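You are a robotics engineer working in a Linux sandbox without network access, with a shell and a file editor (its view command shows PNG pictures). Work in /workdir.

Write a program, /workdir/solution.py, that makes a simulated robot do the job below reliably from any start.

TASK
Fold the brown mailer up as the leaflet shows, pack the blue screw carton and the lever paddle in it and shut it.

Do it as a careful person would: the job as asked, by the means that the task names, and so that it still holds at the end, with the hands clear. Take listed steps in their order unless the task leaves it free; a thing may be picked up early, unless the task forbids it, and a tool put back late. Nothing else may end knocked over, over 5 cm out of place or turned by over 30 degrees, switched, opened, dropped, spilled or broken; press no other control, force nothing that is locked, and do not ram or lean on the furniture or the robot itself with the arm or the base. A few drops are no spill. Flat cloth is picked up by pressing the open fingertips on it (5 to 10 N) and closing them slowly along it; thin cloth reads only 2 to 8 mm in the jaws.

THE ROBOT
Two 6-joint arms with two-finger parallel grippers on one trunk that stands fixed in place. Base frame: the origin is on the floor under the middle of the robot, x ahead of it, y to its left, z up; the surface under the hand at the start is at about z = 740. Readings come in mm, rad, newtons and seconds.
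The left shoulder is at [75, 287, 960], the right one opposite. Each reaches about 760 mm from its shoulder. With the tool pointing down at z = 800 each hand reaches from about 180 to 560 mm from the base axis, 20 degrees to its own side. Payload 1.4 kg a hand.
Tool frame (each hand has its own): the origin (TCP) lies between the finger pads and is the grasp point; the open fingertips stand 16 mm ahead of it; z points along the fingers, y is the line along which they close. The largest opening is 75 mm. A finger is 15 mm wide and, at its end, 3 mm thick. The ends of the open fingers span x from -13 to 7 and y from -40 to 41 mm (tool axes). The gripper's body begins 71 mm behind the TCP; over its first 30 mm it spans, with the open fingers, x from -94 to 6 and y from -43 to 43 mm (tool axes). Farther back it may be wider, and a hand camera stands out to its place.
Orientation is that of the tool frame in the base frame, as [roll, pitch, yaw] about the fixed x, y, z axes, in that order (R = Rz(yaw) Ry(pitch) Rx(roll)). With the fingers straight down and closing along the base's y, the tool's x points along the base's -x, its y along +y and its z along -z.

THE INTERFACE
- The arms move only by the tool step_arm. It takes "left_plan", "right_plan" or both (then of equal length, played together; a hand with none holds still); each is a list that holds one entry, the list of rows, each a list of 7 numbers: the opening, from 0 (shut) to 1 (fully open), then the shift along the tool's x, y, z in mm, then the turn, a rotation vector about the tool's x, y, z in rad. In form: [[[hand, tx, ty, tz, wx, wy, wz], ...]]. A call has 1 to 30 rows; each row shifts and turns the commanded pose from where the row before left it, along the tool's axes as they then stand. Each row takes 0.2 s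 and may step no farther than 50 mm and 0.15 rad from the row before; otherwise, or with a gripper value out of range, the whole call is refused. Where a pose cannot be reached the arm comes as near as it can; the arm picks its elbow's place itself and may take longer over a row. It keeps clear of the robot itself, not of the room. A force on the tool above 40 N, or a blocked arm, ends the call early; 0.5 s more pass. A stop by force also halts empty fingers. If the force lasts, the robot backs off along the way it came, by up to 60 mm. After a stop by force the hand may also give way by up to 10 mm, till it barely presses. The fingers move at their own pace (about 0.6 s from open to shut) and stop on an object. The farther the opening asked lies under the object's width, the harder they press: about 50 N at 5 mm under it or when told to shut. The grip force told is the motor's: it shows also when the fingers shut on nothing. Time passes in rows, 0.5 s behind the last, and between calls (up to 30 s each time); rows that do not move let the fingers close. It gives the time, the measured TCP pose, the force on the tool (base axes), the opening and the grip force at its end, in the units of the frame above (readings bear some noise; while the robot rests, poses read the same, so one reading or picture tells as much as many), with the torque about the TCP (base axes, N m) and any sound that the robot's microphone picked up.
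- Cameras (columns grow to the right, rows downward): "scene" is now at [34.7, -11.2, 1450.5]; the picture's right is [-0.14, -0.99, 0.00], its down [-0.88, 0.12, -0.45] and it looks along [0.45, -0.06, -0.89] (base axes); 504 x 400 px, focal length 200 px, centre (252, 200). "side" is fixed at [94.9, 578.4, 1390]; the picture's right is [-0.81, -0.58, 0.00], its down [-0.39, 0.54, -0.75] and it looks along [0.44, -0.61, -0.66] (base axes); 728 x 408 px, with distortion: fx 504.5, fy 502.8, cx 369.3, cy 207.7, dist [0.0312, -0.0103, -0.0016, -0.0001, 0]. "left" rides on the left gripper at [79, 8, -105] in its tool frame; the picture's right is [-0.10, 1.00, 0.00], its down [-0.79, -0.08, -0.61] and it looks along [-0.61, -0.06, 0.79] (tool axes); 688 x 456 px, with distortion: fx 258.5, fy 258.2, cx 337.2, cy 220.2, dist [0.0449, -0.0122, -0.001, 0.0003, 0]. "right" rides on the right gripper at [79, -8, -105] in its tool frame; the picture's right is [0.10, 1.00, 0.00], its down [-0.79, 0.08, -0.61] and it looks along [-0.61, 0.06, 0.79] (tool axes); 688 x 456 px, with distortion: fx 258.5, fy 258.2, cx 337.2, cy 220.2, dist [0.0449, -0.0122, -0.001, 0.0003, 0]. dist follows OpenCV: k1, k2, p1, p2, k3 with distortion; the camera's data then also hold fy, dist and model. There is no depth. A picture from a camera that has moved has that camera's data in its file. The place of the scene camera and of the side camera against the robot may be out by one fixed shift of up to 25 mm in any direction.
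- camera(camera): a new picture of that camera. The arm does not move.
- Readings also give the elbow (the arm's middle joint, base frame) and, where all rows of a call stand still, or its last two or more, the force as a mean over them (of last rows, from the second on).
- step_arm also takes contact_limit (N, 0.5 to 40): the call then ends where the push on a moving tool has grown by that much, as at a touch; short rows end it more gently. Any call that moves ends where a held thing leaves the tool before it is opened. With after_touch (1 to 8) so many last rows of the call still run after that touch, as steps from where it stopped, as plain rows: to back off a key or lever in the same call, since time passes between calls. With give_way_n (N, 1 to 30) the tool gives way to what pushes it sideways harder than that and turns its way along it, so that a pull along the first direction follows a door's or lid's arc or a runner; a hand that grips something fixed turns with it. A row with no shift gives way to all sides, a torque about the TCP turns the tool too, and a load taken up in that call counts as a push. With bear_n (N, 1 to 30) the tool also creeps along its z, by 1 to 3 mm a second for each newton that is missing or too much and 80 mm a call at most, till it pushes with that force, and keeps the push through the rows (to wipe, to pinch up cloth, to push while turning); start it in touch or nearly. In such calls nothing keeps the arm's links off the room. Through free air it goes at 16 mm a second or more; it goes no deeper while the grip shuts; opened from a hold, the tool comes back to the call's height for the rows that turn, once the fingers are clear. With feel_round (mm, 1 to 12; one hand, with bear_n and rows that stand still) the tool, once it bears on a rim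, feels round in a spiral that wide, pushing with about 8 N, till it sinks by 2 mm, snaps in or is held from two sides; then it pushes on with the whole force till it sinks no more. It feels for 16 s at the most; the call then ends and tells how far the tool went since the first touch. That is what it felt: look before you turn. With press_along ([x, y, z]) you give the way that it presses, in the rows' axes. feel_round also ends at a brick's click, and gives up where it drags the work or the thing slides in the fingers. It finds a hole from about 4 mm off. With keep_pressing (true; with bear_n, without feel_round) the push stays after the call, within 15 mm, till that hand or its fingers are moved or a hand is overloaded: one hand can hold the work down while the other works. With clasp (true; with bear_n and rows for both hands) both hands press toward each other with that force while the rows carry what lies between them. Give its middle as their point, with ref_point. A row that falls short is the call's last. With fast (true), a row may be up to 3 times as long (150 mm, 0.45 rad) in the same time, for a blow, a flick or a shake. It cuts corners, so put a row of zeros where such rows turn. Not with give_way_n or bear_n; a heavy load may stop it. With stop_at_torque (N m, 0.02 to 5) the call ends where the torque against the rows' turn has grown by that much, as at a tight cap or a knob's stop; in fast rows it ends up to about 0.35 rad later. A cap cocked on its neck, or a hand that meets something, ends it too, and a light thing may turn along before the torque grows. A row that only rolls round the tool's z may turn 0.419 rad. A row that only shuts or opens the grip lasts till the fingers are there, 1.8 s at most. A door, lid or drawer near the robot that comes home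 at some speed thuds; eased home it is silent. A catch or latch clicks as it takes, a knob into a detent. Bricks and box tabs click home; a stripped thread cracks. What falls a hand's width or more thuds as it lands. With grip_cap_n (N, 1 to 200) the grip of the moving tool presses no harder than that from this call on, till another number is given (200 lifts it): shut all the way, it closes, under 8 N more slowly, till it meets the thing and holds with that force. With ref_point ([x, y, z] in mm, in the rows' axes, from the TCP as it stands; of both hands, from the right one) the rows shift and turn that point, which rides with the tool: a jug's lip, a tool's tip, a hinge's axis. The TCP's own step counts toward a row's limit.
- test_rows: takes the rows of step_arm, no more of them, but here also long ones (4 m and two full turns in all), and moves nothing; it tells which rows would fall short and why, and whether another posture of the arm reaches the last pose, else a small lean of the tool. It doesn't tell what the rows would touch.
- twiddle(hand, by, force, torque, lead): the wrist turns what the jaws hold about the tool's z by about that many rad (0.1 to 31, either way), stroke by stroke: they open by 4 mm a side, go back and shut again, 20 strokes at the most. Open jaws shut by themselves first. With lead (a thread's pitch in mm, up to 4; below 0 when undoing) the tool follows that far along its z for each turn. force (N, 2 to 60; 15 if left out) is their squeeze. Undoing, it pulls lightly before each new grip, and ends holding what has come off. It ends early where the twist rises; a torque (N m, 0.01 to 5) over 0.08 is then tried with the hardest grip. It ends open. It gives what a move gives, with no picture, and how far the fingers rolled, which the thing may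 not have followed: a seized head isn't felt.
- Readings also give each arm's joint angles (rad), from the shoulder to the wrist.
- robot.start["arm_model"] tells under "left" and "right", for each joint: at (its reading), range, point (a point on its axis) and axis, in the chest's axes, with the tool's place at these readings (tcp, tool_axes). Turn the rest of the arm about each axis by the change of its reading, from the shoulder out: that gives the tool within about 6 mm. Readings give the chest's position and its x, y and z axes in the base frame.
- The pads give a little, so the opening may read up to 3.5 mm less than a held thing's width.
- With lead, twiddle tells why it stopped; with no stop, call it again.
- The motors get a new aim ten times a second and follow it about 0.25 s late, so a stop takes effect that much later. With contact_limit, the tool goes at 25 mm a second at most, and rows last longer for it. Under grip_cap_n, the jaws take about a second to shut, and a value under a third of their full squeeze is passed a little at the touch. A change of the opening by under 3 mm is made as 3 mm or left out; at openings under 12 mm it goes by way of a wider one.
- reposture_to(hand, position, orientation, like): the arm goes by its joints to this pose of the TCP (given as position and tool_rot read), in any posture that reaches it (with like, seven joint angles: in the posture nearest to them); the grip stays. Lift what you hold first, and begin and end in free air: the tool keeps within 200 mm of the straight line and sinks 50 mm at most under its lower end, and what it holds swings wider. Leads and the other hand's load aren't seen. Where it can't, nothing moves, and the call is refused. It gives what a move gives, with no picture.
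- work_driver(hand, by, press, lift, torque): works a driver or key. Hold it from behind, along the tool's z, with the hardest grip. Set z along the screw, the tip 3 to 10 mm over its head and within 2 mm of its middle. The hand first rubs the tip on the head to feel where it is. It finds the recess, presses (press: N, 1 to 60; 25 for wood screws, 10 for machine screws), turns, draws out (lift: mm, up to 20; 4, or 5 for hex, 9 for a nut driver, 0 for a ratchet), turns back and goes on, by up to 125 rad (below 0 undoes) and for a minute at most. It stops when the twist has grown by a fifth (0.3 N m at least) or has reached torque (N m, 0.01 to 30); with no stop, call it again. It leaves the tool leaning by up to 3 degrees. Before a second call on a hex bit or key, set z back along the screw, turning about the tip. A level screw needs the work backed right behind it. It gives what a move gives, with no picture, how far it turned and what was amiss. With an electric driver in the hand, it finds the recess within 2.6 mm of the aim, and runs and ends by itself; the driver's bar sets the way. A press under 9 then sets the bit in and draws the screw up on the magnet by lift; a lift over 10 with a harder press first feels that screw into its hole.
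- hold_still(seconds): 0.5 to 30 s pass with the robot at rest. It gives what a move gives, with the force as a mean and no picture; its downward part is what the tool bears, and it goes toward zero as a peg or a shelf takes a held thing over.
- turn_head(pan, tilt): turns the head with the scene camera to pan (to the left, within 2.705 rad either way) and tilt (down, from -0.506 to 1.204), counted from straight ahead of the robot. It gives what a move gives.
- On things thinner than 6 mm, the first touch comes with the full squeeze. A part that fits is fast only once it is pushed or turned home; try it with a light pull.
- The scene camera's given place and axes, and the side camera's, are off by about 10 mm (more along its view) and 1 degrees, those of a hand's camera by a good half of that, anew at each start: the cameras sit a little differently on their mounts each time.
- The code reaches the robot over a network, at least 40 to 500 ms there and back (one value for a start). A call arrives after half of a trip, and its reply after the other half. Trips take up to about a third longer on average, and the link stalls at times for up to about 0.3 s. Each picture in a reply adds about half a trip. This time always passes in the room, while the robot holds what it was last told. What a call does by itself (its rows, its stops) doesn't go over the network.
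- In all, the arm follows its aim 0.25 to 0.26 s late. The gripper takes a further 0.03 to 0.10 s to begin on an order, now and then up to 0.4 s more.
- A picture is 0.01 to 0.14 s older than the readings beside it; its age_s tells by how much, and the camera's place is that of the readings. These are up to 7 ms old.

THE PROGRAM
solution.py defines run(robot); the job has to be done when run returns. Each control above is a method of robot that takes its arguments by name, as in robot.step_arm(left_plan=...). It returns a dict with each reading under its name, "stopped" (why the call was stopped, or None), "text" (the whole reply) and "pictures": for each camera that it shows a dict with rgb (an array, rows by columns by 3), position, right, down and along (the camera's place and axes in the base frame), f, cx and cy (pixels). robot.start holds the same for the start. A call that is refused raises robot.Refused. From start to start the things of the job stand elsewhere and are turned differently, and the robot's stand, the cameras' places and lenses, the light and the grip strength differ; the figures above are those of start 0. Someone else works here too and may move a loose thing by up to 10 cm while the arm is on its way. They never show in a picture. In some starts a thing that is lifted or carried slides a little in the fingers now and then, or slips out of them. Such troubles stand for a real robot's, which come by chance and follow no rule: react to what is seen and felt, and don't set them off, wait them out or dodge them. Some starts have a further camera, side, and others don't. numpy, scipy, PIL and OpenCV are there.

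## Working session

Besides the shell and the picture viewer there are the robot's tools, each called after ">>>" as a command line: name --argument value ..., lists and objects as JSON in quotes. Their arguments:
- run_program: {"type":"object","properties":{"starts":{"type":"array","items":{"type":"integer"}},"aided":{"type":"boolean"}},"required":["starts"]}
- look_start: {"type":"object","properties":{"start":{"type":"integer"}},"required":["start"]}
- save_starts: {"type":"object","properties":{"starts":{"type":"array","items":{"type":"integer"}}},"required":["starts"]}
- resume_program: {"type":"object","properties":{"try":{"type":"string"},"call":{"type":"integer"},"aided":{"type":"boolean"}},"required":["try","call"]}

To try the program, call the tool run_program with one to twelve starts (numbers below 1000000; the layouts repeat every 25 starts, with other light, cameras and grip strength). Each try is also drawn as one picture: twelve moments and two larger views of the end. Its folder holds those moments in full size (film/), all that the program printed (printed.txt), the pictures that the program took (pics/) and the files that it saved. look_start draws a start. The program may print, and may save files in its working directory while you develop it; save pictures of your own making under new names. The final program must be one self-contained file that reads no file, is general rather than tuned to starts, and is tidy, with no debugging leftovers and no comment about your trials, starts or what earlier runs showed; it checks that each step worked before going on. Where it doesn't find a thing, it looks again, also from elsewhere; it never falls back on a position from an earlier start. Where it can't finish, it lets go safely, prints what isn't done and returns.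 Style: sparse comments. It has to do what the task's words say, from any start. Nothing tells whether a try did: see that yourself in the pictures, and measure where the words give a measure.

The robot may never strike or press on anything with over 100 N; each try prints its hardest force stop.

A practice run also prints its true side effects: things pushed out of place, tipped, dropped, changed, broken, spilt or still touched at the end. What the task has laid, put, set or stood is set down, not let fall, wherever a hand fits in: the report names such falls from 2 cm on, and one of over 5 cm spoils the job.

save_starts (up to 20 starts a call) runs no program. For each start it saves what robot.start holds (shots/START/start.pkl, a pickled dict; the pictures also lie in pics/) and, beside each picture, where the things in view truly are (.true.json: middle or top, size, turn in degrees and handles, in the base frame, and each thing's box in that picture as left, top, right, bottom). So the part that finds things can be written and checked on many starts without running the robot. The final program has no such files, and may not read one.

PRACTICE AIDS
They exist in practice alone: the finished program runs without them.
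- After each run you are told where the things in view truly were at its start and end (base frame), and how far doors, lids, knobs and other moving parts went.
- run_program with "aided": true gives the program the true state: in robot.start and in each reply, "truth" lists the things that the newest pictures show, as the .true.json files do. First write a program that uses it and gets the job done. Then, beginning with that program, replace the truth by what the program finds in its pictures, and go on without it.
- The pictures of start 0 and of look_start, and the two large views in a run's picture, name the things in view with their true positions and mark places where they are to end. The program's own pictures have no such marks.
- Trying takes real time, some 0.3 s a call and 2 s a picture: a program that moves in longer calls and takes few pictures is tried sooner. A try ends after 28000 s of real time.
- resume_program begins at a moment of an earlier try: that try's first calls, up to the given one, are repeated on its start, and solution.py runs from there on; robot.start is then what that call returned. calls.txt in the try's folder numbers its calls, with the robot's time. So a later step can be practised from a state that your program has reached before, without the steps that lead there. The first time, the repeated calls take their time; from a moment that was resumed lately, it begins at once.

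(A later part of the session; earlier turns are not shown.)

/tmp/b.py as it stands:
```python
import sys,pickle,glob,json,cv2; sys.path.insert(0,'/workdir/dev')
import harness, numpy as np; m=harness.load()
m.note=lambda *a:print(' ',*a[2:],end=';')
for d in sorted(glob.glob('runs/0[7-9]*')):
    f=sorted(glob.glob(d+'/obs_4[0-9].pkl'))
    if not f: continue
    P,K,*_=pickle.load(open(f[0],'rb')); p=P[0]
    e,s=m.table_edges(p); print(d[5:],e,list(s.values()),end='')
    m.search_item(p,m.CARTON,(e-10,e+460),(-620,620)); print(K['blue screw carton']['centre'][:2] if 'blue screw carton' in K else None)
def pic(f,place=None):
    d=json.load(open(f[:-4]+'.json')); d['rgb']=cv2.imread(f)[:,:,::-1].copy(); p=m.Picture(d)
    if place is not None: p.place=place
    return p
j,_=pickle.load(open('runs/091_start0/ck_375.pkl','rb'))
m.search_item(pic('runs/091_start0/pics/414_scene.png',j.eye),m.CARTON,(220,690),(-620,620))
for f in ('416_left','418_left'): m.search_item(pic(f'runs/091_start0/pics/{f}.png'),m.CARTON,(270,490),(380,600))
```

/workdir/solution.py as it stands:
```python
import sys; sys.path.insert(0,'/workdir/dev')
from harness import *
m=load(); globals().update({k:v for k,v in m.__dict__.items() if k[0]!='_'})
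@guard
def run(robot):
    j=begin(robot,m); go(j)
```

```bash
cd /workdir && ls && wc -l dev/p*.py && cat dev/p4_hands.py
```

```text
b.py
build.py
built.py
chk.sh
dev
dev_076
dev_078
dev_085
dev_094
dev_098
dev_100
dev_106
dry.py
ends.py
exp.py
exp_latch.py
full.py
geo.py
l.sh
l2.sh
last.sh
mres.py
pics
res.sh
runs
shots
side.sh
solution.py
solution_106.py
start0
summ.py
v
  476 dev/p1_core.py
  327 dev/p2_see.py
  129 dev/p3_scout.py
  162 dev/p4_hands.py
  852 dev/p5_job.py
   38 dev/plan.py
 1984 total


# ---------------------------------------------------------------- what the hands do with card

def down(force):
    return np.array([0, 0, -float(force), 0, 0, 0])


class Fork:
    """Poses of a hand whose jaws open across a crease: u runs along the flat flap, z out of the card."""

    def __init__(self, arm, frame, way=None, pitch=0):
        self.arm, self.frame, self.pitch = arm, frame, pitch
        self.floor = CARD / 2 + 5.5 * abs(np.sin(np.radians(pitch)))
        self.way = way or (1 if wrap(yaw_of(frame) - arm.bearing(frame[:3, 3])) < 0 else -1)
        self.force = arm.strength(self(0, 0, 0, 70), 25)

    def __call__(self, u, z, lean=0, width=0, pitch=None, along=0):
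        """The inner fingertip at (u, z); lean points the fingers outward."""
        a = np.radians(lean)
        spot = [u + width / 2 * np.cos(a), self.way * along, z + width / 2 * np.sin(a)]
        return self.frame @ pose(spot, facing(90 * self.way, self.pitch if pitch is None else pitch, -self.way * lean))

    def weight(self, T, downward, inward, offset):
        """A push, in shares of the full one, that acts that far toward the inner finger."""
        force = -self.force * (downward * UP + inward * self.frame[:3, 0])
        return np.r_[force, np.cross(T[:3, 1] * self.way * offset, force)]


class Hands(Scout):
    slips = 0  # strokes in a row that have lost a flat flap

    def rise(self, arm, height=70):
        self.follow({arm: [arm.near(raised(arm.tip(), z)) for z in (0, 4, 15, 40, height)]})

    def pinch(self, arm, force, what, least=0.8, most=9):
        """Shuts the jaws, and tells by their opening that the thing is between them."""
        self.jaws({arm: 0}, grip_cap_n=force)
        dbg('pinched ' + what, arm, None)
        if DRY[0]: arm.opening = least + 2
        if not least < arm.opening < most:
            raise Failed(f"the jaws missed the {what}")

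    def hold(self, arm, T, force=30):
        """Pins the card to the table with the shut fingers."""
        self.travel({arm: raised(T, 70)}, grips={arm: [0]}, grip_cap_n=200)
        self.move({arm: raised(T, 7)}, step=18, free=False)
        self.follow({arm: [raised(T, h) for h in (4, 1, 0, 0)]}, push={arm: [down(f) for f in (0, 3, 7, 10)]})
        self.bear(arm, arm.strength(T, force))

    def release(self, arm, height=60):
        arm.press = 0
        self.follow({arm: [arm.near(raised(arm.tip(), z)) for z in (0, 6, 16, 35, height)]}, push={arm: [down(f) for f in (8, 0, 0, 0, 0)]})

    def unhand(self, arm, opening):
        """Stops pressing and opens the jaws."""
        arm.press = 0
        T = arm.tip()
        self.follow({arm: [T] * 4 + [raised(T, 1)] * 2}, grips={arm: [arm.grip] * 3 + [opening]})

    def let_go(self, arm, opening=0.35, height=70):
        self.unhand(arm, opening)
        self.rise(arm, height)

    def lift(self, arm, fork, length, tops):
        """Squeezes a flat flap from crease to edge and tips it up, stroke by stroke; tells whether the last one held it."""
        u, before = max(-8, length - 70), self.box
        self.travel({arm: raised(fork(u, fork.floor, -2.3, 75), 70)}, grips={arm: [1]}, grip_cap_n=200)
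        if self.observe() > 25:
            raise Failed("the mailer has been moved")
        fork.frame = self.box @ inv(before) @ fork.frame
        note('lift', fork.pitch, fork.force)
        fork = self.plant(arm, fork, u)
        for top in tops:
            self.squeeze(arm, fork, length - u - 2)
            if DRY[0]: arm.opening = 64
            before, after = arm.opening, self.stroke(arm, fork, top)
            self.slips = (self.slips + 1) * (after < before - 11 and before > 63)
            if after < 47:  # the flap stands steep between the jaws
                break
        self.rise(arm, 95)
        return after > before - 11

    def plant(self, arm, fork, u):
        """Stands the open fingers astride a flap with the weight on the inner one, just behind the crease."""
        T = fork(u, fork.floor, -2.3, 75)
        self.move({arm: raised(T, 6)}, step=15, free=False, exact=1.5)
        self.follow({arm: [raised(T, h) for h in (3, 0, 0)]}, push={arm: [fork.weight(T, f, 0, 0) for f in (0.05, 0.25, 0.55)]})
        for _ in range(2):
            self.follow({arm: [arm.tip()]}, push={arm: fork.weight(T, 1, 0.1, 22)})
        return Fork(arm, arm.tip() @ inv(T) @ fork.frame @ pose([u, 0, 0]), fork.way, fork.pitch)

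    def squeeze(self, arm, fork, width):
        """Shuts the jaws on the flap's edge; where the outer finger passes over it, tilts the hand further."""
        for lean in np.array([-2.5, -4.5, -6.5]) - 1.7 * (self.slips % 3):
            T = fork(0, fork.floor, lean, width)
            self.follow({arm: [T]}, push={arm: fork.weight(T, 1, 0.14, 0.3 * width)}, grips={arm: [0]}, grip_cap_n=0.44 * fork.force, rest=3)
            note('squeeze', lean, arm.opening)
            if arm.opening > 40 or DRY[0]:
                return
            self.spread(arm, fork, 0, lean - 2)
        raise Failed("the jaws slip over the flap's edge")

    def spread(self, arm, fork, lean, end):
        """Opens the jaws and rolls the hand from lean to end, all on the inner fingertip."""
        widths = np.r_[np.linspace(arm.opening, 75, 2 + int((75 - arm.opening) / 20))[1:], 75]
        path = [fork(0, fork.floor, lean, w) for w in widths] + [fork(0, fork.floor, a, 75) for a in np.linspace(lean, end, 2 + int(lean / 7))[1:]]
        self.follow({arm: path}, push={arm: [fork.weight(T, 0.85, 0, 30) for T in path]}, grips={arm: widths / 75}, grip_cap_n=200)

    def stroke(self, arm, fork, top):
        """Tips a squeezed flap up by rolling the hand over the inner finger, lets go and rolls back; gives its last width."""
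        width = arm.opening
        path = [fork(0, fork.floor, a, width) for a in [0, 4, 9, *np.linspace(15, top, 2 + int((top - 15) / 7))]]
        self.follow({arm: path}, push={arm: [fork.weight(T, 1, 0.16, width / 2) for T in path]}, grips={arm: [(width - 14) / 75]})
        dbg('stroke', arm, fork.frame)
        width = arm.opening
        self.spread(arm, fork, top, -2.3)
        return width

    def sweep(self, arm, crease, stations, orient, stiffness, step=14, rest=1):
        """Pushes a flap round its crease; a station is (place along the crease, angle, radius).

        orient is the hand's orientation, or one for each station.
        """
        turns = [pose(R=R) for R in np.broadcast_to(orient, (len(stations), 3, 3))]
        path, pushes = [], []
        for a, b, A, B in zip(stations, stations[1:], turns, turns[1:]):
            length = max(abs(b[0] - a[0]), np.radians(abs(b[1] - a[1])) * b[2], abs(b[2] - a[2]))
            count = 1 + int(max(length / step, gap(A, B)[1] / 0.12))
            rub = 0.3 * np.clip((b[2] - a[2]) / 10, -1, 1)
            for t in np.arange(1, count + 1) / count:
                along, angle, radius = np.add(a, t * np.subtract(b, a))
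                c, s = np.cos(np.radians(angle)), np.sin(np.radians(angle))
                path.append(pose(apply(crease, [radius * c, along, radius * s]), between(A, B, t)[:3, :3]))
                force = stiffness * np.clip(10 + angle, 0, 29 + 0.4 * angle) / radius * (b[1] > a[1])
                pushes.append(crease[:3, :3] @ [-s + rub * c, 0, c + rub * s] * force)
        self.follow({arm: path}, push={arm: pushes}, rest=rest)

    def polar(self, arm, crease):
        x, _, z = apply(inv(crease), arm.tip()[:3, 3])
        return np.degrees(np.arctan2(z, x)) % 360, np.hypot(x, z)

    def flatten(self, arm, crease, goal=163):
        """Bears down on a wall that leans over the floor, so that it springs back no further than upright."""
        for share in (0.7, 1, 1, 1, 1):
            angle = np.radians(self.polar(arm, crease)[0])
            way = crease[:3, :3] @ [-np.sin(angle), 0, np.cos(angle)]
            self.follow({arm: [arm.tip()]}, push={arm: share * arm.strength(arm.tip(), 26) * way}, rest=2)
            dbg(f'flatten {np.round(self.polar(arm, crease))}', arm, crease)
            if self.polar(arm, crease)[0] > goal:
                break

    def trace(self, forks, stations, step=12, **options):
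        """Takes the inner fingertips through stations: a fork's six numbers, then the push along u and z."""
        rows = []
        for a, b in zip(stations, stations[1:]):
            change = np.subtract(b, a)
            count = 1 + int(max(np.abs(change[:6]) / [step, step, 7, 16, 7, step]))
            rows += [a + change * k / count for k in range(1, count + 1)]
        self.follow({fork.arm: [fork(*row[:6]) for row in rows] for fork in forks},
                    push={fork.arm: [fork.frame[:3, :3] @ [row[6], 0, row[7]] for row in rows] for fork in forks},
                    grips={fork.arm: [row[3] / 75 for row in rows] for fork in forks}, **options)
```

```bash
cd /workdir && cat build.py && cat mres.py && cat exp.py && cat b.py
```

```text
"""build.py [out] : joins the parts into one file without the development lines"""
import re,sys,glob
src=''.join(open(f).read() for f in sorted(glob.glob('/workdir/dev/p[0-9]_*.py'))+['/workdir/dev/run_part.py'])
out=[]
for l in src.split('\n'):
    if re.match(r'\s*(note|dbg|mark|report|shot)\(|\s*if DRY\[0\]:',l): continue
    out.append(l.replace(' or DRY[0]',''))
s='\n'.join(out).replace('except Failed as error:\n                self.let_all_go','except Failed:\n                self.let_all_go')
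s=re.sub(r'\n{4,}','\n\n\n',s)
assert not re.search(r'\b(DRY|dbg|note|shot|report|mark)\b',s)
compile(s,'s','exec'); open(sys.argv[1] if sys.argv[1:] else '/workdir/solution.py','w').write(s); print(len(s.split('\n')),'lines')
"""mres.py RUN_START:CALL:FIRST[-LAST] ... : a stub that resumes any of these moments (told apart by the robot's time)"""
import sys,re
table={}
for a in sys.argv[1:]:
    rs,call,steps=a.split(':'); r,s=rs.split('_'); lo,hi=(steps.split('-')+['99'])[:2]
    L=open(f'/workdir/runs/{int(r):03d}_start{s}/log.txt').read()
    t=float(re.search(rf'^== .* call {call} t ([\d.]+)',L,re.M)[1]); table[t]=((int(r),int(call),f'start{s}'),float(lo),float(hi))
src=open('/workdir/full.py').read().replace("j=begin(robot,m); go(j)",f"T={table}; ck,lo,hi=T[min(T,key=lambda t:abs(t-robot.start['time_s']))]; j=begin(robot,m,ck); go(j,lo,hi)")
open('/workdir/solution.py','w').write(src); print(table)
"""exp.py PATCHFILE RUN_START:CALL:STEPS ... : a resume stub with a patch applied"""
import sys,os
os.system('python mres.py '+' '.join(sys.argv[2:]))
s=open('/workdir/solution.py').read().replace('@guard',open(sys.argv[1]).read()+'\n@guard')
open('/workdir/solution.py','w').write(s)
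"""b.py [N] : brief logs of the last N runs;  b.py RUN_START STEP[-STEP] [width]: that step's log"""
import sys,glob,os,re,shutil
a=sys.argv[1:]
if a and '_' in a[0]:
    r,s=a[0].split('_'); L=open(f'/workdir/runs/{int(r):03d}_start{s}/log.txt').read().split('\n'); lo,hi=(a[1].split('-')*2)[:2]; k=-1
    for l in L:
        if l.startswith('STEP'): k=float(l.split()[1])
        if float(lo)<=k<=float(hi) and not re.match('STEP|search|lift |real',l): print(l.replace('STOPPED stopped in','STOP').replace('wall top','rim').replace('the held thing left the tool','HELD')[:int(a[2]) if a[2:] else 135])
else:
  for d in sorted(glob.glob('/workdir/runs/*'),key=os.path.getmtime)[-int(a[0] if a else 2):]:
    out=[]; tries=0; f=0
    L=open(d+'/log.txt').read().split('\n')
    for i,l in enumerate(L):
        if l.startswith('STEP'): tries=f=0
        if l.startswith('==') and not l.startswith('== end'): tries+=1
        if 'STOPPED' in l and 'left the tool' not in l: f+=1
        if l.startswith('END'): (tries>1 or f or ' ' in l[4:] or l[4:6] in ('12','13')) and out.append('['+l[4:]+(f' x{tries}' if tries>1 else '')+(f' F{f}' if f else '')+']')
        if l.startswith(('FAILED','ABORT')): out.append('\n  '+l[:150]+'\n')
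        if re.match(r'[\w.]*(Error|Failed|Refused|Overload)\b',l): out.append('\n  '+'\n  '.join(x.strip()[:150] for x in L[i-3:i+1])+'\n')
    print(d.split('/')[-1],' '.join(out))
  os.system('date')
```

```bash
cd /workdir && cp -r dev dev_111 && python build.py solution_111.py && cat dev/p5_job.py | sed -n 1,470p
```

```text
1918 lines


# ---------------------------------------------------------------- front and back walls

class Walls(Hands):
    lifts = 0

    def turned(self, side):
        """Where the mailer lies while its long walls are folded: the lid toward that side."""
        return flat(max(370, self.edge + 62), -80 * side, -90 + 85 * side)

    def square(self):
        """Where the mailer lies for the rest of the job: the lid away from the robot."""
        return flat(max(396, self.edge + 70), 0, -90)

    def lid_side(self):
        return 1 if wrap(yaw_of(self.box) + 90) > 0 else -1

    def front_forks(self, pitches):
        return [(arm, Fork(arm, self.hinge("front", along), way, pitch))
                for pitch in pitches for along in (-28, 28, -60, 60) for arm in self.arms for way in (1, -1)]

    def lifters(self):
        """The hands and forks that can lift the front wall where it lies."""
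        for arm, fork in self.front_forks((0, 8, 16)):
            poses = raised(fork(-5, 3, 0, 75), 95), fork(-12, 3, -3, 60), fork(5, 3, 46, 75), fork(-12, 3, 46, 20)
            if fork.force > 24 and all(arm.reaches(T, 32) for T in poses) and arm.strength(fork(0, 3, 42, 62)) > 18:
                yield arm, fork

    def strokes(self, goals):
        """Ways to push the blank by its edge, best first: the fingertip's track and where the blank ends."""
        found, limit = [], max(self.edge + 430, apply(self.box, EDGE_POINTS)[:, 0].max() + 3)
        items = np.array([place[:3, 3] for place in self.places.values()])
        for x, y, way, s, skew in ((*edge, s, skew) for edge in PUSH_EDGES for s in (1, -1) for skew in (-25, 0, 25)):
            point, inward = np.array([s * x, y, 0]), about(UP, way)[0] * [s, -1, 0]
            force, lever = about(UP, skew) @ inward, point - BALANCE
            spin = np.cross(lever, force) / GYRATION ** 2
            scale = 10 / np.linalg.norm(force + np.cross(spin, lever))
            step = pose(BALANCE) @ pose(force * scale, turn(spin * scale)) @ pose(-BALANCE)
            box, track = self.box, [apply(self.box, point - d * inward) for d in (17, 10, 3)]
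            for _ in range(16):
                box = box @ step
                outline = apply(box, EDGE_POINTS[::3])
                track = track + [apply(box, point - 3 * inward)]
                if outline[:, 0].max() > limit or np.linalg.norm(outline[:, None] - items, axis=-1).min() < 50:
                    break
                if min(spot[0] for spot in track) > self.edge + 30 and apply(box, BALANCE)[0] > self.edge + 60:
                    found.append((min(moved(box, goal) + 80 * gap(box, goal)[1] for goal in goals), track, box))
        return [stroke[1:] for stroke in sorted(found, key=lambda stroke: stroke[0])]

    def shove(self, goals):
        """Slides the flat blank toward one of the goals with a fingertip on the table behind its edge."""
        for track, box in self.strokes(goals):
            arm, way = self.arm_at(np.sign(track[0][1] + track[-1][1])), unit(track[-1] - track[0])
            tries = (pose(R=about(UP, arm.bearing(track[0])) @ facing(0, lean)) for lean in (0, 10, 20, 30))
            T = next((T for T in tries if T[:3, 2] @ way < 0.15 and all(
                arm.reaches(pose(spot) @ T) for spot in (track[0] + 70 * UP, track[-1], track[-1] + 70 * UP))), None)
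            if T is not None:
                break
        else:
            raise Failed("no hand can move the mailer")
        path = [pose(spot - 3 * UP) @ T for spot in track]
        note('shove', arm.name, apply(inv(self.box), track[2]), track[0], track[-1], T[:3, 2], '->', box[:2, 3], wrap(yaw_of(box) + 90))
        self.travel({arm: raised(path[0], 70)}, grips={arm: [0]})
        if self.observe() < 6:
            self.move({arm: raised(path[0], 10)}, step=18, free=False, exact=2)
            self.follow({arm: [raised(path[0], h) for h in (7, 4, 1, 0)]}, push={arm: [down(f) for f in (0, 2, 5, 8)]})
            push = 7 * way - 7 * UP
            for k in range(0, len(path) + 3, 4):
                self.follow({arm: (path + path[-1:] * 3)[k:k + 4]}, push={arm: push}, rest=2)
                dbg(f'shoved {push}', arm, None)
                push = push + np.clip(0.15 * (arm.goal - arm.tip())[:3, 3], -3, 3) * [1, 1, 0]
            self.box = box
        self.rise(arm)
        self.park(arm)
        self.observe()

    def draw_near(self):
        """Moves the blank until a hand can lift its front wall."""
        s, turned = self.lid_side(), abs(wrap(yaw_of(self.box) + 90))
        if not any(self.lifters()):
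            self.shove([flat(max(390, self.edge + 75), y * s, -90 + s * np.clip(turned, *span))
                        for y, span in ((90, (55, 80)), (-55, (100, 125)))])
        return any(self.lifters())

    def stand_front(self):
        """Lifts the front wall far enough to serve as a handle."""
        angle = self.angles.get("front", 0)
        if angle < HANDLE and self.draw_near():
            self.slack.add("front")
            choices = list(self.lifters())
            self.lifts += 1
            self.lift(*choices[(self.lifts - 1) % len(choices)], 64.9, (32, 42, 40, 38) if angle < 15 else (42, 38))
            self.park()
            self.angles["front"] = 38
            self.observe({"front": 25})
        return self.angles.get("front", 0) >= HANDLE

    def astride_front(self, fork, width):
        """Where jaws of this width have the leaning front wall between them."""
        rest = np.radians(min(self.angles["front"], 90))
        depth = min(65 * np.sin(rest) - 12, 36)
        angle = max(rest, np.arctan2(depth, width - CARD))
        z, play = 20 * np.sin(rest) + 45 * np.sin(angle) - depth, width - CARD - depth / np.tan(angle)
        return fork(z / np.tan(angle) - CARD / 2 - min(0.6 * play, 20), z, 0, width)

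    def take_front(self, arm, fork):
        """Closes the jaws round the front wall and follows it up as they stand it upright."""
        widths, start = np.r_[67:20:-8, 20:2:-4], self.astride_front(fork, 75)
        over_lid = [arm.above(start, h) for h in (250, 170) if "lid" in self.slack]
        self.travel({arm: over_lid + [raised(start, 75)]}, grips={arm: [1]}, grip_cap_n=200)
        self.move({arm: start}, step=18, free=False)
        dbg('astride', arm, fork.frame)
        self.follow({arm: [self.astride_front(fork, w) for w in widths]}, grips={arm: widths / 75}, grip_cap_n=40, rest=0)
        self.pinch(arm, 40, "front wall")
        self.angles["front"] = max(self.angles["front"], 44)

    def bring(self, goal):
        """Slides the mailer toward goal by its front wall, as far as one grip allows."""
        if not self.stand_front():
            return False
        angle = np.radians(max(self.angles["front"], 44))
        recoil = pose([0, 11 / np.tan(angle) + 28 * np.cos(angle), 0])
        count = 2 + int(max(gap(self.box, goal)[0] / 22, gap(self.box, goal)[1] / 0.09))
        way = [between(self.box, goal @ inv(recoil), k / count) for k in range(count + 1)]
        best = (0,)
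        for arm, fork in self.front_forks((20, 8, 30)):
            grip = inv(self.box) @ fork(-CARD / 2, 33, 0, CARD)
            if best[0] <= count and all(arm.reaches(raised(self.astride_front(fork, 75), h)) for h in (0, 75)):
                reach = next((k for k, B in enumerate(way) if not arm.reaches(raised(B @ grip, 56))), count + 1)
                best = max(best, (reach, arm, fork), key=lambda c: c[0])
        if best[0] < 2:
            raise Failed("no hand can move the mailer")
        reach, arm, fork = best
        note('bring', arm.name, reach, count + 1, fork.pitch, fork.way)
        self.take_front(arm, fork)
        grip = inv(self.box) @ fork(-CARD / 2, apply(inv(fork.frame), arm.tip()[:3, 3])[2], 0, CARD)
        self.follow({arm: [raised(B @ grip, 3) for B in way[:reach]] + [way[reach - 1] @ grip]}, rest=2)
        dbg('brought', arm, None)
        self.box = way[reach - 1] @ recoil
        self.let_go(arm, 0.7, 80)
        self.park(arm)
        self.observe({"front": 15})
        return moved(self.box, goal) < 25

    def turn_sideways(self):
        return self.bring(self.turned(self.lid_side()))

    def turn_square(self):
        return self.bring(self.square())

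    def lift_tuck(self):
        s = self.lid_side()
        arm = self.arm_at(s)
        self.slack.add("tuck")
        self.lift(arm, Fork(arm, self.hinge("tuck", -20 * s), -s), 58.4, (35, 38))
        self.angles["tuck"] = 25
        return True

    def raise_back(self):
        """A finger goes in under the tuck flap, swings lid and back wall over and flattens the wall on the floor."""
        s = self.lid_side()
        arm, holder = self.arm_at(s), self.arm_at(-s)
        self.hold(holder, self.slant([-10 * s, -20, 4], 0, 24, -90 * s))
        self.observe()

        def finger(y, z, lean):
            return self.slant([-10 * s, y, z], 180, lean, -90 * s)

        crease, low, steep = self.hinge("back"), finger(0, 0, 55)[:3, :3], finger(0, 0, 48)[:3, :3]
        self.travel({arm: finger(315, 75, 55)}, grips={arm: [0]})
        self.move({arm: finger(305, 6, 55)}, step=15, free=False)
        self.move({arm: finger(270, 5, 55)}, step=8, free=False)
        self.slack |= {"back", "lid", ("back ear", 1), ("back ear", -1)}
        self.sweep(arm, crease, [(10 * s, *station) for station in BACK_RISE], low, 3)
        dbg('up', arm, crease)
        self.sweep(arm, crease, [(10 * s, *station) for station in BACK_OVER], [low] + [steep] * 3, 4.8, step=8)
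        self.flatten(arm, crease)
        self.sweep(arm, crease, [(10 * s, 150, 55), (10 * s, 60, 55)], steep, 0)
        self.release(holder, 90)
        self.move({arm: [finger(200, 50, 48), arm.above(finger(240, 0, 20), 230)]}, step=35)
        self.park()
        self.angles.update({"back": 80, "lid": -28, ("back ear", 1): -34, ("back ear", -1): -34})
        self.observe({"back": 25, "lid": 20, "tuck": 15, ("back ear", 1): 15, ("back ear", -1): 15})
        return self.angles["back"] > 72

    def raise_front(self):
        s = self.lid_side()
        arm, holder = self.arm_at(-s), self.arm_at(s)
        spot, start = self.at(-55 * s, 22, 4, -90 * s, 10), self.slant([40 * s, -135, 35], 0, 52, -90 * s)
        self.travel({holder: [holder.above(spot, h) for h in (250, 170, 100)]})
        self.hold(holder, spot)
        self.travel({arm: raised(start, 70)}, grips={arm: [0]})
        self.move({arm: start}, step=20)
        crease, orient = self.hinge("front"), start[:3, :3]
        self.slack |= {("front ear", 1), ("front ear", -1)}
        self.sweep(arm, crease, [(40 * s, 24, 78), (40 * s, 36, 58), (40 * s, 100, 56)], orient, 3.5)
        self.sweep(arm, crease, [(40 * s, 100, 56), (40 * s, 150, 56)], orient, 4.5)
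        self.flatten(arm, crease)
        self.sweep(arm, crease, [(40 * s, 160, 56), (40 * s, 75, 58), (40 * s, 60, 90)], orient, 0)
        self.release(holder, 90)
        self.move({holder: holder.above(spot, 250)})
        self.park()
        self.angles.update({"front": 85, ("front ear", 1): -34, ("front ear", -1): -34})
        self.observe({"front": 20, "back": 8, "lid": 8, ("front ear", 1): 15, ("front ear", -1): 15})
        return self.angles["front"] > 74


# Where the blank's right half can be pushed: a point on its edge and the way into the card.
PUSH_EDGES = [(200, 52.5, -90), (200, -52.5, 90), (227.5, 0, 180), (141, -86, 180), (141, 86, 180), (50, -121.4, 90), (108, -118, 90),
              (138, 187, 180), (116, 211.5, -109), (77, 256, 180), (35, 289.5, -90)]
BALANCE, GYRATION = np.array([0, 57, 0]), 145
HANDLE = 26  # degrees from which the jaws get round the front wall


# The finger's way round the back wall's crease: angle and radius. It eases off before it slides inward, or the lid would buckle.
BACK_RISE = [(1, 213), (8, 205), (20, 200), (35, 196), (55, 192), (75, 188), (100, 183), (77, 180), (74, 120), (77, 58), (100, 50)]
BACK_OVER = [(100, 50), (125, 55), (140, 55), (165, 55)]


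# ---------------------------------------------------------------- ears and side walls

class Sides(Walls):
    def steady(self, arm):
        """One hand pins the floor on its own side, clear of walls and lid."""
        s = -arm.side
        T = self.slant([s * 30, -19, 4], s * 60, 28, s * 22)
        self.travel({arm: [raised(arm.goal, max(0, TABLE + 110 - arm.goal[2, 3])), raised(T, 110)]}, grips={arm: [0]})
        self.hold(arm, T)

    def fold_ear(self, arm, s):
        """Swings a back ear flat against its wall; s is 1 on the right."""
        x, z = np.array([s, 0, 0]), np.array([0, -1, 0])
        crease = self.box @ pose([s * 90, HALF_DEPTH, CARD / 2], about([1, 0, 0], -BACK_SAG) @ np.c_[x, np.cross(z, x), z])
        for k, (retreat, path) in enumerate(EAR_PATHS):
            stations = [(s * height, angle, radius) for height, angle, radius, *_ in path]
            poses = [arm.eased(pose(apply(crease, about([0, -1, 0], angle) @ [radius, along, 0]),
                                    self.slant([0, 0, 0], s * azimuth, lean, s * heading)[:3, :3]))
                     for (along, angle, radius), (*_, azimuth, lean, heading) in zip(stations, path)]
            turns = [T[:3, :3] for T in poses]
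            outside = pose(poses[0][:3, 3] + self.box[:3, :3] @ [s * 50, 0, 0], turns[0])
            if k == 0:
                self.travel({arm: arm.above(outside, 85)}, grips={arm: [0]})
            self.move({arm: [arm.above(outside, 40), poses[0]]}, step=22)
            dbg('start', arm, crease)
            self.sweep(arm, crease, stations, turns, 0.8, step=9, rest=2)
            dbg('end', arm, crease)
            if retreat:
                back = [(along, angle, radius + 6) for along, angle, radius in stations[:-retreat - 1:-1]]
                self.sweep(arm, crease, back, turns[:-retreat - 1:-1], 0, step=20, rest=0)
            self.follow({arm: [arm.tip() @ pose([0, 0, -d]) for d in (12, 35, 65)]}, rest=0)
        dbg('back', arm, crease)

    def turn_ear(self, arm, s):
        """Takes a front ear between the nearly shut jaws, turns it in beyond square and leaves it square."""
        def fork(angle, radius, pitch, aside=0, height=41, sag=6):
            wall = self.box @ pose([s * 90, -HALF_DEPTH, CARD / 2], about([1, 0, 0], sag) @ about(UP, 90 - s * (90 - angle)))
            return wall @ pose([radius, s * aside, height], facing(0, pitch))

        start = fork(12, 24, -16, -24, sag=2)
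        self.travel({arm: raised(start, 55)}, grips={arm: [0.72]})
        self.move({arm: start}, step=18, free=False, exact=3)
        dbg('start', arm, None)
        path = [fork(12, r, -16, aside, sag=3) for r, aside in ((27, -21), (30, -17), (33, -12), (35, -7), (36, -4))]
        self.follow({arm: path}, grips={arm: [0.6, 0.45, 0.3, 0.16, 0.06]}, rest=2)
        dbg('caught', arm, None)
        pitch = lambda angle: np.interp(angle, (12, 60, 110, 158), (-16, 4, 18, 24))
        self.follow({arm: [fork(a, 36 + a / 27, pitch(a)) for a in np.linspace(12, 163, 21)]}, rest=2)
        dbg('turned', arm, None)
        self.follow({arm: [fork(a, 40, 22, sag=sag) for a, sag in zip(np.linspace(148, 96, 6), np.linspace(6, 0, 6))]})
        self.pinch(arm, 14, "front ear")
        self.follow({arm: [arm.tip()]}, grips={arm: [0.3]})
        self.rise(arm, height=70)

    def right_wall(self, arm, f, sag):
        """Takes the front or back wall by the ear on this hand's side and turns it upright."""
        s = -arm.side
        hinge = self.box @ pose([0, f * HALF_DEPTH, CARD / 2])
        grip = inv(hinge) @ self.at(s * 90, f * 27, 33, 0, 24 + 6 * f)
        path = [hinge @ pose(R=about([1, 0, 0], -f * a)) @ grip for a in np.linspace(sag, -6, 3 + int(sag / 5))]
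        self.travel({arm: raised(path[0], 55)}, grips={arm: [0.45]})
        self.move({arm: path[0]}, step=18, free=False)
        self.pinch(arm, 14, "ear")
        self.follow({arm: path[1:]}, push={arm: self.box[:3, :3] @ [0, -1.5 * f, -3]}, rest=2)
        dbg('righted', arm, None)

    def lift_side(self, arm):
        """Bends the side flap's end up, so that a finger gets under it."""
        s = -arm.side
        inner, enough = ("inner", s), 11
        for tops in ((28, 30), (30,), (30,), ()):
            if self.angles.get(inner, 0) > enough:
                return
            if not tops:
                raise Failed("the side flap stays flat")
            held = self.lift(arm, Fork(arm, self.hinge(inner, -30 * s), s, 14), 65.3, tops)
            self.slack.add(inner)
            self.angles[inner], enough = 12, 9 if held else 11
            self.observe({inner: 12})

    def lay_side(self, arm):
        """Presses the side flap's end down again where it stands too steep for a finger to lift the flap by it."""
        s = -arm.side
        outer, rim, inner = (self.angles.get((name, s), 0) for name in ("outer", "rim", "inner"))
        if outer < 15 and rim + inner > 36:
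            fork = Fork(arm, self.hinge(("outer", s)), s)
            start = fork(45, 48, 0, 0, 20)
            self.travel({arm: raised(start, 50)}, grips={arm: [0]})
            self.move({arm: [start, fork(98, 38, 0, 0, 20), fork(112, 16, 0, 0, 20), fork(114, 1, 0, 0, 20)]}, step=9, free=False)
            self.bear(arm, 8)
            self.release(arm, 85)

    def roll_side(self, arm):
        """Stands the outer wall up and turns the inner wall over it into the mailer."""
        s = -arm.side
        self.lay_side(arm)
        fork = Fork(arm, self.hinge(("outer", s)), s)
        start = fork(*SCOOP[0][:6])
        self.travel({arm: raised(start, 85)}, grips={arm: [0]})
        self.move({arm: start}, step=15, free=False)
        half_rolled = {("outer", s): 60, ("rim", s): 45, ("inner", s): 70}
        self.angles.update(half_rolled)
        self.slack |= set(half_rolled)
        self.trace([fork], SCOOP)
        dbg('over', arm, fork.frame)
        if apply(inv(fork.frame), arm.tip()[:3, 3])[0] > 2:
            raise Failed("the side flap does not bend over")
        self.trace([fork], SCOOP[-1:] + CURL, rest=2)
        dbg('in', arm, fork.frame)
        for load in RIM_LOADS:
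            self.press_rim(arm, fork, *load)
        return fork

    def press_rim(self, arm, fork, weight, inward, tips, lean=None, **options):
        """Bears on the side wall's rim with the rail behind the fingers, while the fingertips push or roll outward."""
        T, outward = arm.tip(), fork.frame[:3, 0]
        R = (T if lean is None else fork(0, 0, lean, 0, 50))[:3, :3]
        T = pose(apply(T, RAIL) - R @ RAIL - 2.5 * UP + 0.2 * (tips - inward) * outward, R)
        force = -weight * UP - inward * outward
        self.follow({arm: [T]}, push={arm: np.r_[force + tips * outward, np.cross(R @ RAIL, force)]}, rest=2, **options)
        dbg(f'press {weight} {inward} {tips} {lean} lean {self.lean_of(arm, fork):.0f}', arm, fork.frame)

    def lean_of(self, arm, fork):
        u, _, z = fork.frame[:3, :3].T @ arm.tip()[:3, 2]
        return np.degrees(np.arctan2(u, -z))

    def latch(self, arm, fork):
        """The jaws draw the tabs over their slots and slacken, and the rim is pressed down until the tabs click."""
        s, clicks = -arm.side, self.clicks
        for _ in range(5):
            u, _, z = apply(inv(fork.frame), arm.tip()[:3, 3])
            wide, lean = max(arm.opening, 26), self.lean_of(arm, fork)
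            self.trace([fork], [(u - wide / 2, z - wide / 2 * np.sin(np.radians(lean)), lean, wide, 49, 33, 0, -8),
                                (u - wide / 2, max(z + 5, 21), 0, wide, 47, 33, 0, 0), (-10, max(z + 3, 19), 0, 14, 46, 31, 0, 0)],
                       step=6, grip_cap_n=200)
            self.pinch(arm, 200, "side wall", 4, 20)
            for load in LATCH_LOADS:
                if self.clicks == clicks:
                    self.press_rim(arm, fork, *load, grip_cap_n=2)
            if self.clicks > clicks:
                self.press_rim(arm, fork, *LATCH_LOADS[-1], grip_cap_n=2)
                fixed = {"back": 90, "front": 89, ("back ear", s): 90, ("front ear", s): 90, ("outer", s): 89.6, ("rim", s): 86, ("inner", s): 93}
                self.angles.update(fixed)
                self.slack -= set(fixed)
                return
        raise Failed("the tabs do not click home")

    def slide(self, arm, place):
        """Slides the mailer to this place by the part that the hand holds."""
        if moved(self.box, place) > 10:
            goal = place @ inv(self.box) @ arm.goal
            self.move({arm: [raised(arm.goal, 2), raised(goal, 2), goal]}, step=8, free=False, rest=2)
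            self.box = place
            dbg('slid', arm, None)

    def clamp_side(self, arm):
        """Takes the finished side wall between the jaws and holds the mailer down by it."""
        s = -arm.side
        T = self.at(s * 89.5, 0, 30, 0, 24)
        self.travel({arm: [raised(arm.goal, max(0, TABLE + 100 - arm.goal[2, 3])), raised(T, 70)]}, grips={arm: [0.5]}, grip_cap_n=200)
        self.move({arm: T}, step=18, free=False)
        self.pinch(arm, 25, "side wall", 4, 18)
        self.slide(arm, self.square())
        self.bear(arm, 16)

    def fold_ears(self, arm):
        s, holder = -arm.side, self.arm_at(-arm.side)
        back, front = ("back ear", s), ("front ear", s)
        self.steady(holder)
        self.observe({"back": 8, "lid": 8})
        if self.angles[back] < 50:
            self.fold_ear(arm, s)
            self.angles[back] = 70
            self.observe({"back": 12, back: 35})
        if self.angles[front] < 50:
            self.turn_ear(arm, s)
            self.angles[front] = 82
        self.release(holder, 110)
        self.park()
        self.observe({"back": 12, "lid": 8, back: 20})
        return self.angles[back] > 50

    def close_right(self):
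        arm, holder = self.right, self.left
        fresh = ("outer", 1) not in self.angles
        if fresh:
            self.steady(holder)
            self.lift_side(arm)
            self.release(holder, 110)
        self.right_wall(holder, 1, np.clip(90 - self.angles["back"], 4, 40))
        self.jaws({holder: 0}, grip_cap_n=30)
        self.bear(holder, 16)
        self.angles["back"] = 90
        self.observe({"back": 8})
        if fresh:
            self.right_wall(arm, -1, 6)
            self.let_go(arm)
            self.observe()
        fork = self.roll_side(arm)
        self.unhand(holder, 0.25)  # a back wall that leans in keeps the rim up
        self.latch(arm, fork)
        self.let_go(arm, 0.55, 90)
        self.rise(holder, 90)
        self.observe()
        return True

    def close_left(self):
        arm, holder = self.left, self.right
        self.clamp_side(holder)
        self.observe()
        self.lift_side(arm)
        self.latch(arm, self.roll_side(arm))
        self.let_go(arm, 0.55, 90)
        self.let_go(holder, 0.55, 90)
        self.park()
        self.observe({"lid": 10, "tuck": 10})
        return True


BACK_SAG = 14  # degrees by which the back wall leans outward

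# For each stroke at a back ear: how many stations to go back by, then stations of the fingertip's height, angle and radius
# with the azimuth, lean and heading of the fingers.
EAR_PATHS = [
    (0, [(15, -66, 64, 95, 44, -10), (15, -46, 36, 95, 44, -10), (17, -12, 28, 95, 46, -12), (22, 32, 25, 88, 50, -18),
         (27, 76, 26, 78, 53, -24)]),
    (4, [(28, 6, 56, 88, 50, 88), (28, 22, 33, 88, 50, 88), (28, 60, 26, 85, 50, 85), (26, 90, 26, 75, 50, 80),
         (22, 118, 26, 60, 50, 75), (18, 140, 27, 50, 48, 75), (15, 158, 29, 42, 46, 68)]),
]

# The inner fingertip's way round a side wall's crease: u, z, lean, jaw width, pitch, along, push along u and z.
SCOOP = [(160, 8, -52, 0, 20, 10, 0, 0), (148, 3, -52, 0, 20, 10, -0.3, -0.6), (124, 3, -52, 0, 20, 10, -0.8, -0.6),
         (108, 3, -52, 0, 20, 10, -0.8, 0), (86, 3, -52, 0, 20, 10, -1, 0), (77, 17, -52, 0, 22, 10, -0.5, 1.2),
         (65, 44, -46, 0, 30, 15, -0.8, 1.1), (42, 73, -40, 0, 38, 22, -1.3, 0.7), (42, 73, -40, 64, 38, 22, -1.3, 0.7),
         (-4, 86, -44, 64, 42, 27, -2, 0), (-24, 85, -35, 60, 46, 30, -2, -1.2), (-38, 75, -25, 52, 48, 30, -1, -2.2)]
CURL = [(-39, 55, -22, 50, 49, 31, -0.5, -2.5), (-40, 34, -21, 50, 50, 33, -0.5, -2)]
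RAIL = np.array([4, 0, -87])
# Loads on the rim: down, inward, outward at the fingertips, and the fingers' lean.
RIM_LOADS = [(12, 3, 0, -21), (18, 8, 0, -18), (20, 12, 0, -15), (20, 12, 0, -14)]
LATCH_LOADS = [(8, 0, 0), (16, 2, 2), (23, 5, 3)]


# ---------------------------------------------------------------- the two items

class Packer(Sides):
    taken = None
    berth = 18  # mm of extra room between a grasping hand and the robot's platform

    def grasp_pose(self, arm, item, place, choices):
        """How this hand takes the item across its width, or None; a choice is a skew, a pitch and a roll."""
```

```bash
cd /workdir && python b.py 111_76 11 220 | head -70
```

```text
== roll the left side call 294 t 557.2
#297 pinched side wall | box 1 -1 1 | front=88 | tip 90 -1 30 off 1 -1 0 F 3 -2 -6 o9 g30
#298 slid | box -0 -3 2 |  | tip 88 -2 30 off -1 -2 0 F -2 1 -6 o9 g30
#302 obs err [-1.2  0.7] -0.3 moved [-0.5 -2.8] 1.5 share 49  | 
#304 obs err [0.2 0.5] -0.4 moved [ 0.5 -0.1] -0.1 share 73  | 
squeeze -2.5 68.2
#311 stroke | box -0 -0 0 |  | tip 21 -3 21 off -9 -3 3 F -14 -9 -29 o54 g0
squeeze -4.2 67.0
#314 stroke | box -0 -0 0 |  | tip 24 -3 22 off -6 -3 3 F -17 -10 -29 o52 g0
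#317 obs err [-0.1  0.5] -0.3 moved [-0.4 -0. ] 0.1 share 73 Linner:-1/0 | 
#319 obs err [-0.   0.5] -0.3 moved [0.1 0. ] 0.0 share 72  | 
squeeze -5.9 62.2
#328 stroke | box 0 -0 0 |  | tip 27 -2 22 off -0 -2 3 F -16 -8 -28 o47 g0
#331 obs err [-0.2  0.5] -0.2 moved [-0.1 -0. ] 0.1 share 72 Linner:1/0 | 
#333 obs err [-0.1  0.4] -0.3 moved [ 0.  -0.1] -0.1 share 72  | 
squeeze -2.5 69.8
#342 stroke | box 0 -0 0 |  | tip 21 -2 22 off -10 -2 2 F -14 -8 -29 o56 g0
#345 obs err [-0.2  0.4] -0.3 moved [-0.  0.] 0.1 share 73 Linner:-1/0 | 
FAILED roll the left side the side flap stays flat
#352 obs err [ 0.  -0.1] -0.2 moved [ 0.2 -0.5] 0.0 share 96 Linner:-1/0 Lfe:82/77 tuck flap:20/21 Lbe:72/68 lid:-19/-21 | Rrim=85
== roll the left side call 352 t 643.4
#355 pinched side wall | box 1 -1 1 | Rinner=95 | tip 90 0 29 off 0 0 -1 F 2 -1 -5 o9 g23
#359 obs err [-0.7  0.1] -0.4 moved [ 0.3 -0.9] 0.9 share 77  | 
#361 obs err [-0.6  0.3] -0.4 moved [0.  0.1] -0.0 share 73  | 
squeeze -4.2 68.0
#370 stroke | box 1 -0 0 |  | tip 24 -3 22 off -6 -3 3 F -12 -7 -29 o53 g0
squeeze -5.9 65.8
#373 stroke | box 1 -0 0 |  | tip 28 -3 23 off -0 -3 4 F -17 -9 -29 o50 g0
#376 obs err [-0.7  0.3] -0.4 moved [-0.1  0.1] 0.1 share 73 Linner:1/0 | 
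#378 obs err [-0.7  0.3] -0.4 moved [ 0. -0.] -0.1 share 74  | 
squeeze -2.5 68.7
#387 stroke | box 1 -0 0 |  | tip 20 -3 22 off -9 -3 2 F -13 -7 -29 o54 g0
#390 obs err [0.2 0.2] -0.4 moved [-0.1 -0.1] -0.0 share 74 Linner:-1/0 | 
#392 obs err [0.3 0.2] -0.4 moved [0.1 0. ] 0.0 share 73  | 
squeeze -4.2 66.5
#399 stroke | box -0 -0 0 |  | tip 24 -4 23 off -5 -4 4 F -17 -9 -29 o51 g0
#402 obs err [0.3 0.1] -0.4 moved [-0. -0.] 0.0 share 75 Linner:1/0 | 
FAILED roll the left side the side flap stays flat
#409 obs err [ 0.2 -0. ] -0.4 moved [-0.1 -0.2] -0.0 share 96 Linner:-1/0 Lfe:82/77 tuck flap:20/21 Lbe:73/68 lid:-19/-21 | 
== roll the left side call 409 t 731.3
#412 pinched side wall | box -0 -1 0 |  | tip 89 -1 29 off -0 -1 -1 F 3 -2 -5 o9 g25
#416 obs err [-0.7  0.4] 0.2 moved [-1.  -0.6] 0.7 share 77  | 
#418 obs err [-0.6  0.4] 0.2 moved [0.1 0. ] -0.0 share 73  | 
squeeze -5.9 61.8
#424 stroke | box 1 -0 -0 |  | tip 29 -2 21 off 2 -2 4 F -16 -8 -29 o46 g0
#427 obs err [-0.8  0.4] 0.2 moved [-0.2 -0. ] 0.0 share 74 Linner:1/0 | 
#429 obs err [-0.8  0.4] 0.2 moved [-0.  0.] 0.0 share 73  | 
squeeze -2.5 68.4
#435 stroke | box -0 -0 -0 |  | tip 20 -16 22 off -10 -16 2 F -15 -7 -28 o54 g0
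#438 obs err [0.1 0.3] 0.2 moved [-0.1 -0.1] -0.0 share 74 Linner:1/0 | 
#440 obs err [0.1 0.3] 0.2 moved [0.  0.1] 0.0 share 73  | 
squeeze -4.2 67.8
#448 stroke | box -0 -0 -0 |  | tip 24 -4 22 off -6 -4 3 F -12 -5 -29 o53 g0
#451 obs err [0.  0.4] 0.2 moved [-0.1  0.1] -0.0 share 75 Linner:1/0 | 
FAILED roll the left side the side flap stays flat
#458 obs err [-0.1  0. ] 0.1 moved [-0.1 -0.4] -0.1 share 96 Linner:-0/0 Lfe:82/77 tuck flap:20/21 Lbe:72/68 lid:-19/-21 | Rrim=84
== roll the left side call 458 t 809.5
#461 pinched side wall | box -1 -1 1 | Rinner=96 | tip 89 -1 28 off -0 -1 -2 F 5 -5 -4 o9 g23
#462 slid | box -1 -2 2 |  | tip 89 -2 28 off -0 -2 -2 F 3 -1 -4 o9 g23
#466 obs err [-0.1  0.2] -0.3 moved [-1.3 -2.3] 1.5 share 77  | 
#468 obs err [-0.1  0.2] -0.4 moved [-0.  0.] -0.0 share 73  | 
squeeze -5.9 62.8
#477 stroke | box 0 -0 0 |  | tip 28 -2 21 off 0 -2 4 F -15 -10 -30 o48 g0
squeeze -2.5 52.9
#480 stroke | box 0 -0 0 |  | tip 24 -2 20 off 1 -2 4 F -16 -8 -30 o40 g0
#483 obs err [0.2 0.2] -0.3 moved [0.3 0.1] 0.0 share 72 Linner:1/0 | 
#485 obs err [0.2 0.3] -0.4 moved [-0.   0.1] -0.0 share 73  | 
squeeze -2.5 73.0
#494 stroke | box -0 -0 0 |  | tip 23 -12 22 off -8 -12 1 F -15 -8 -28 o59 g0
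#497 obs err [-0.2  0.2] -0.4 moved [-0.4 -0.1] -0.0 share 74 Linner:0/0 | 
```

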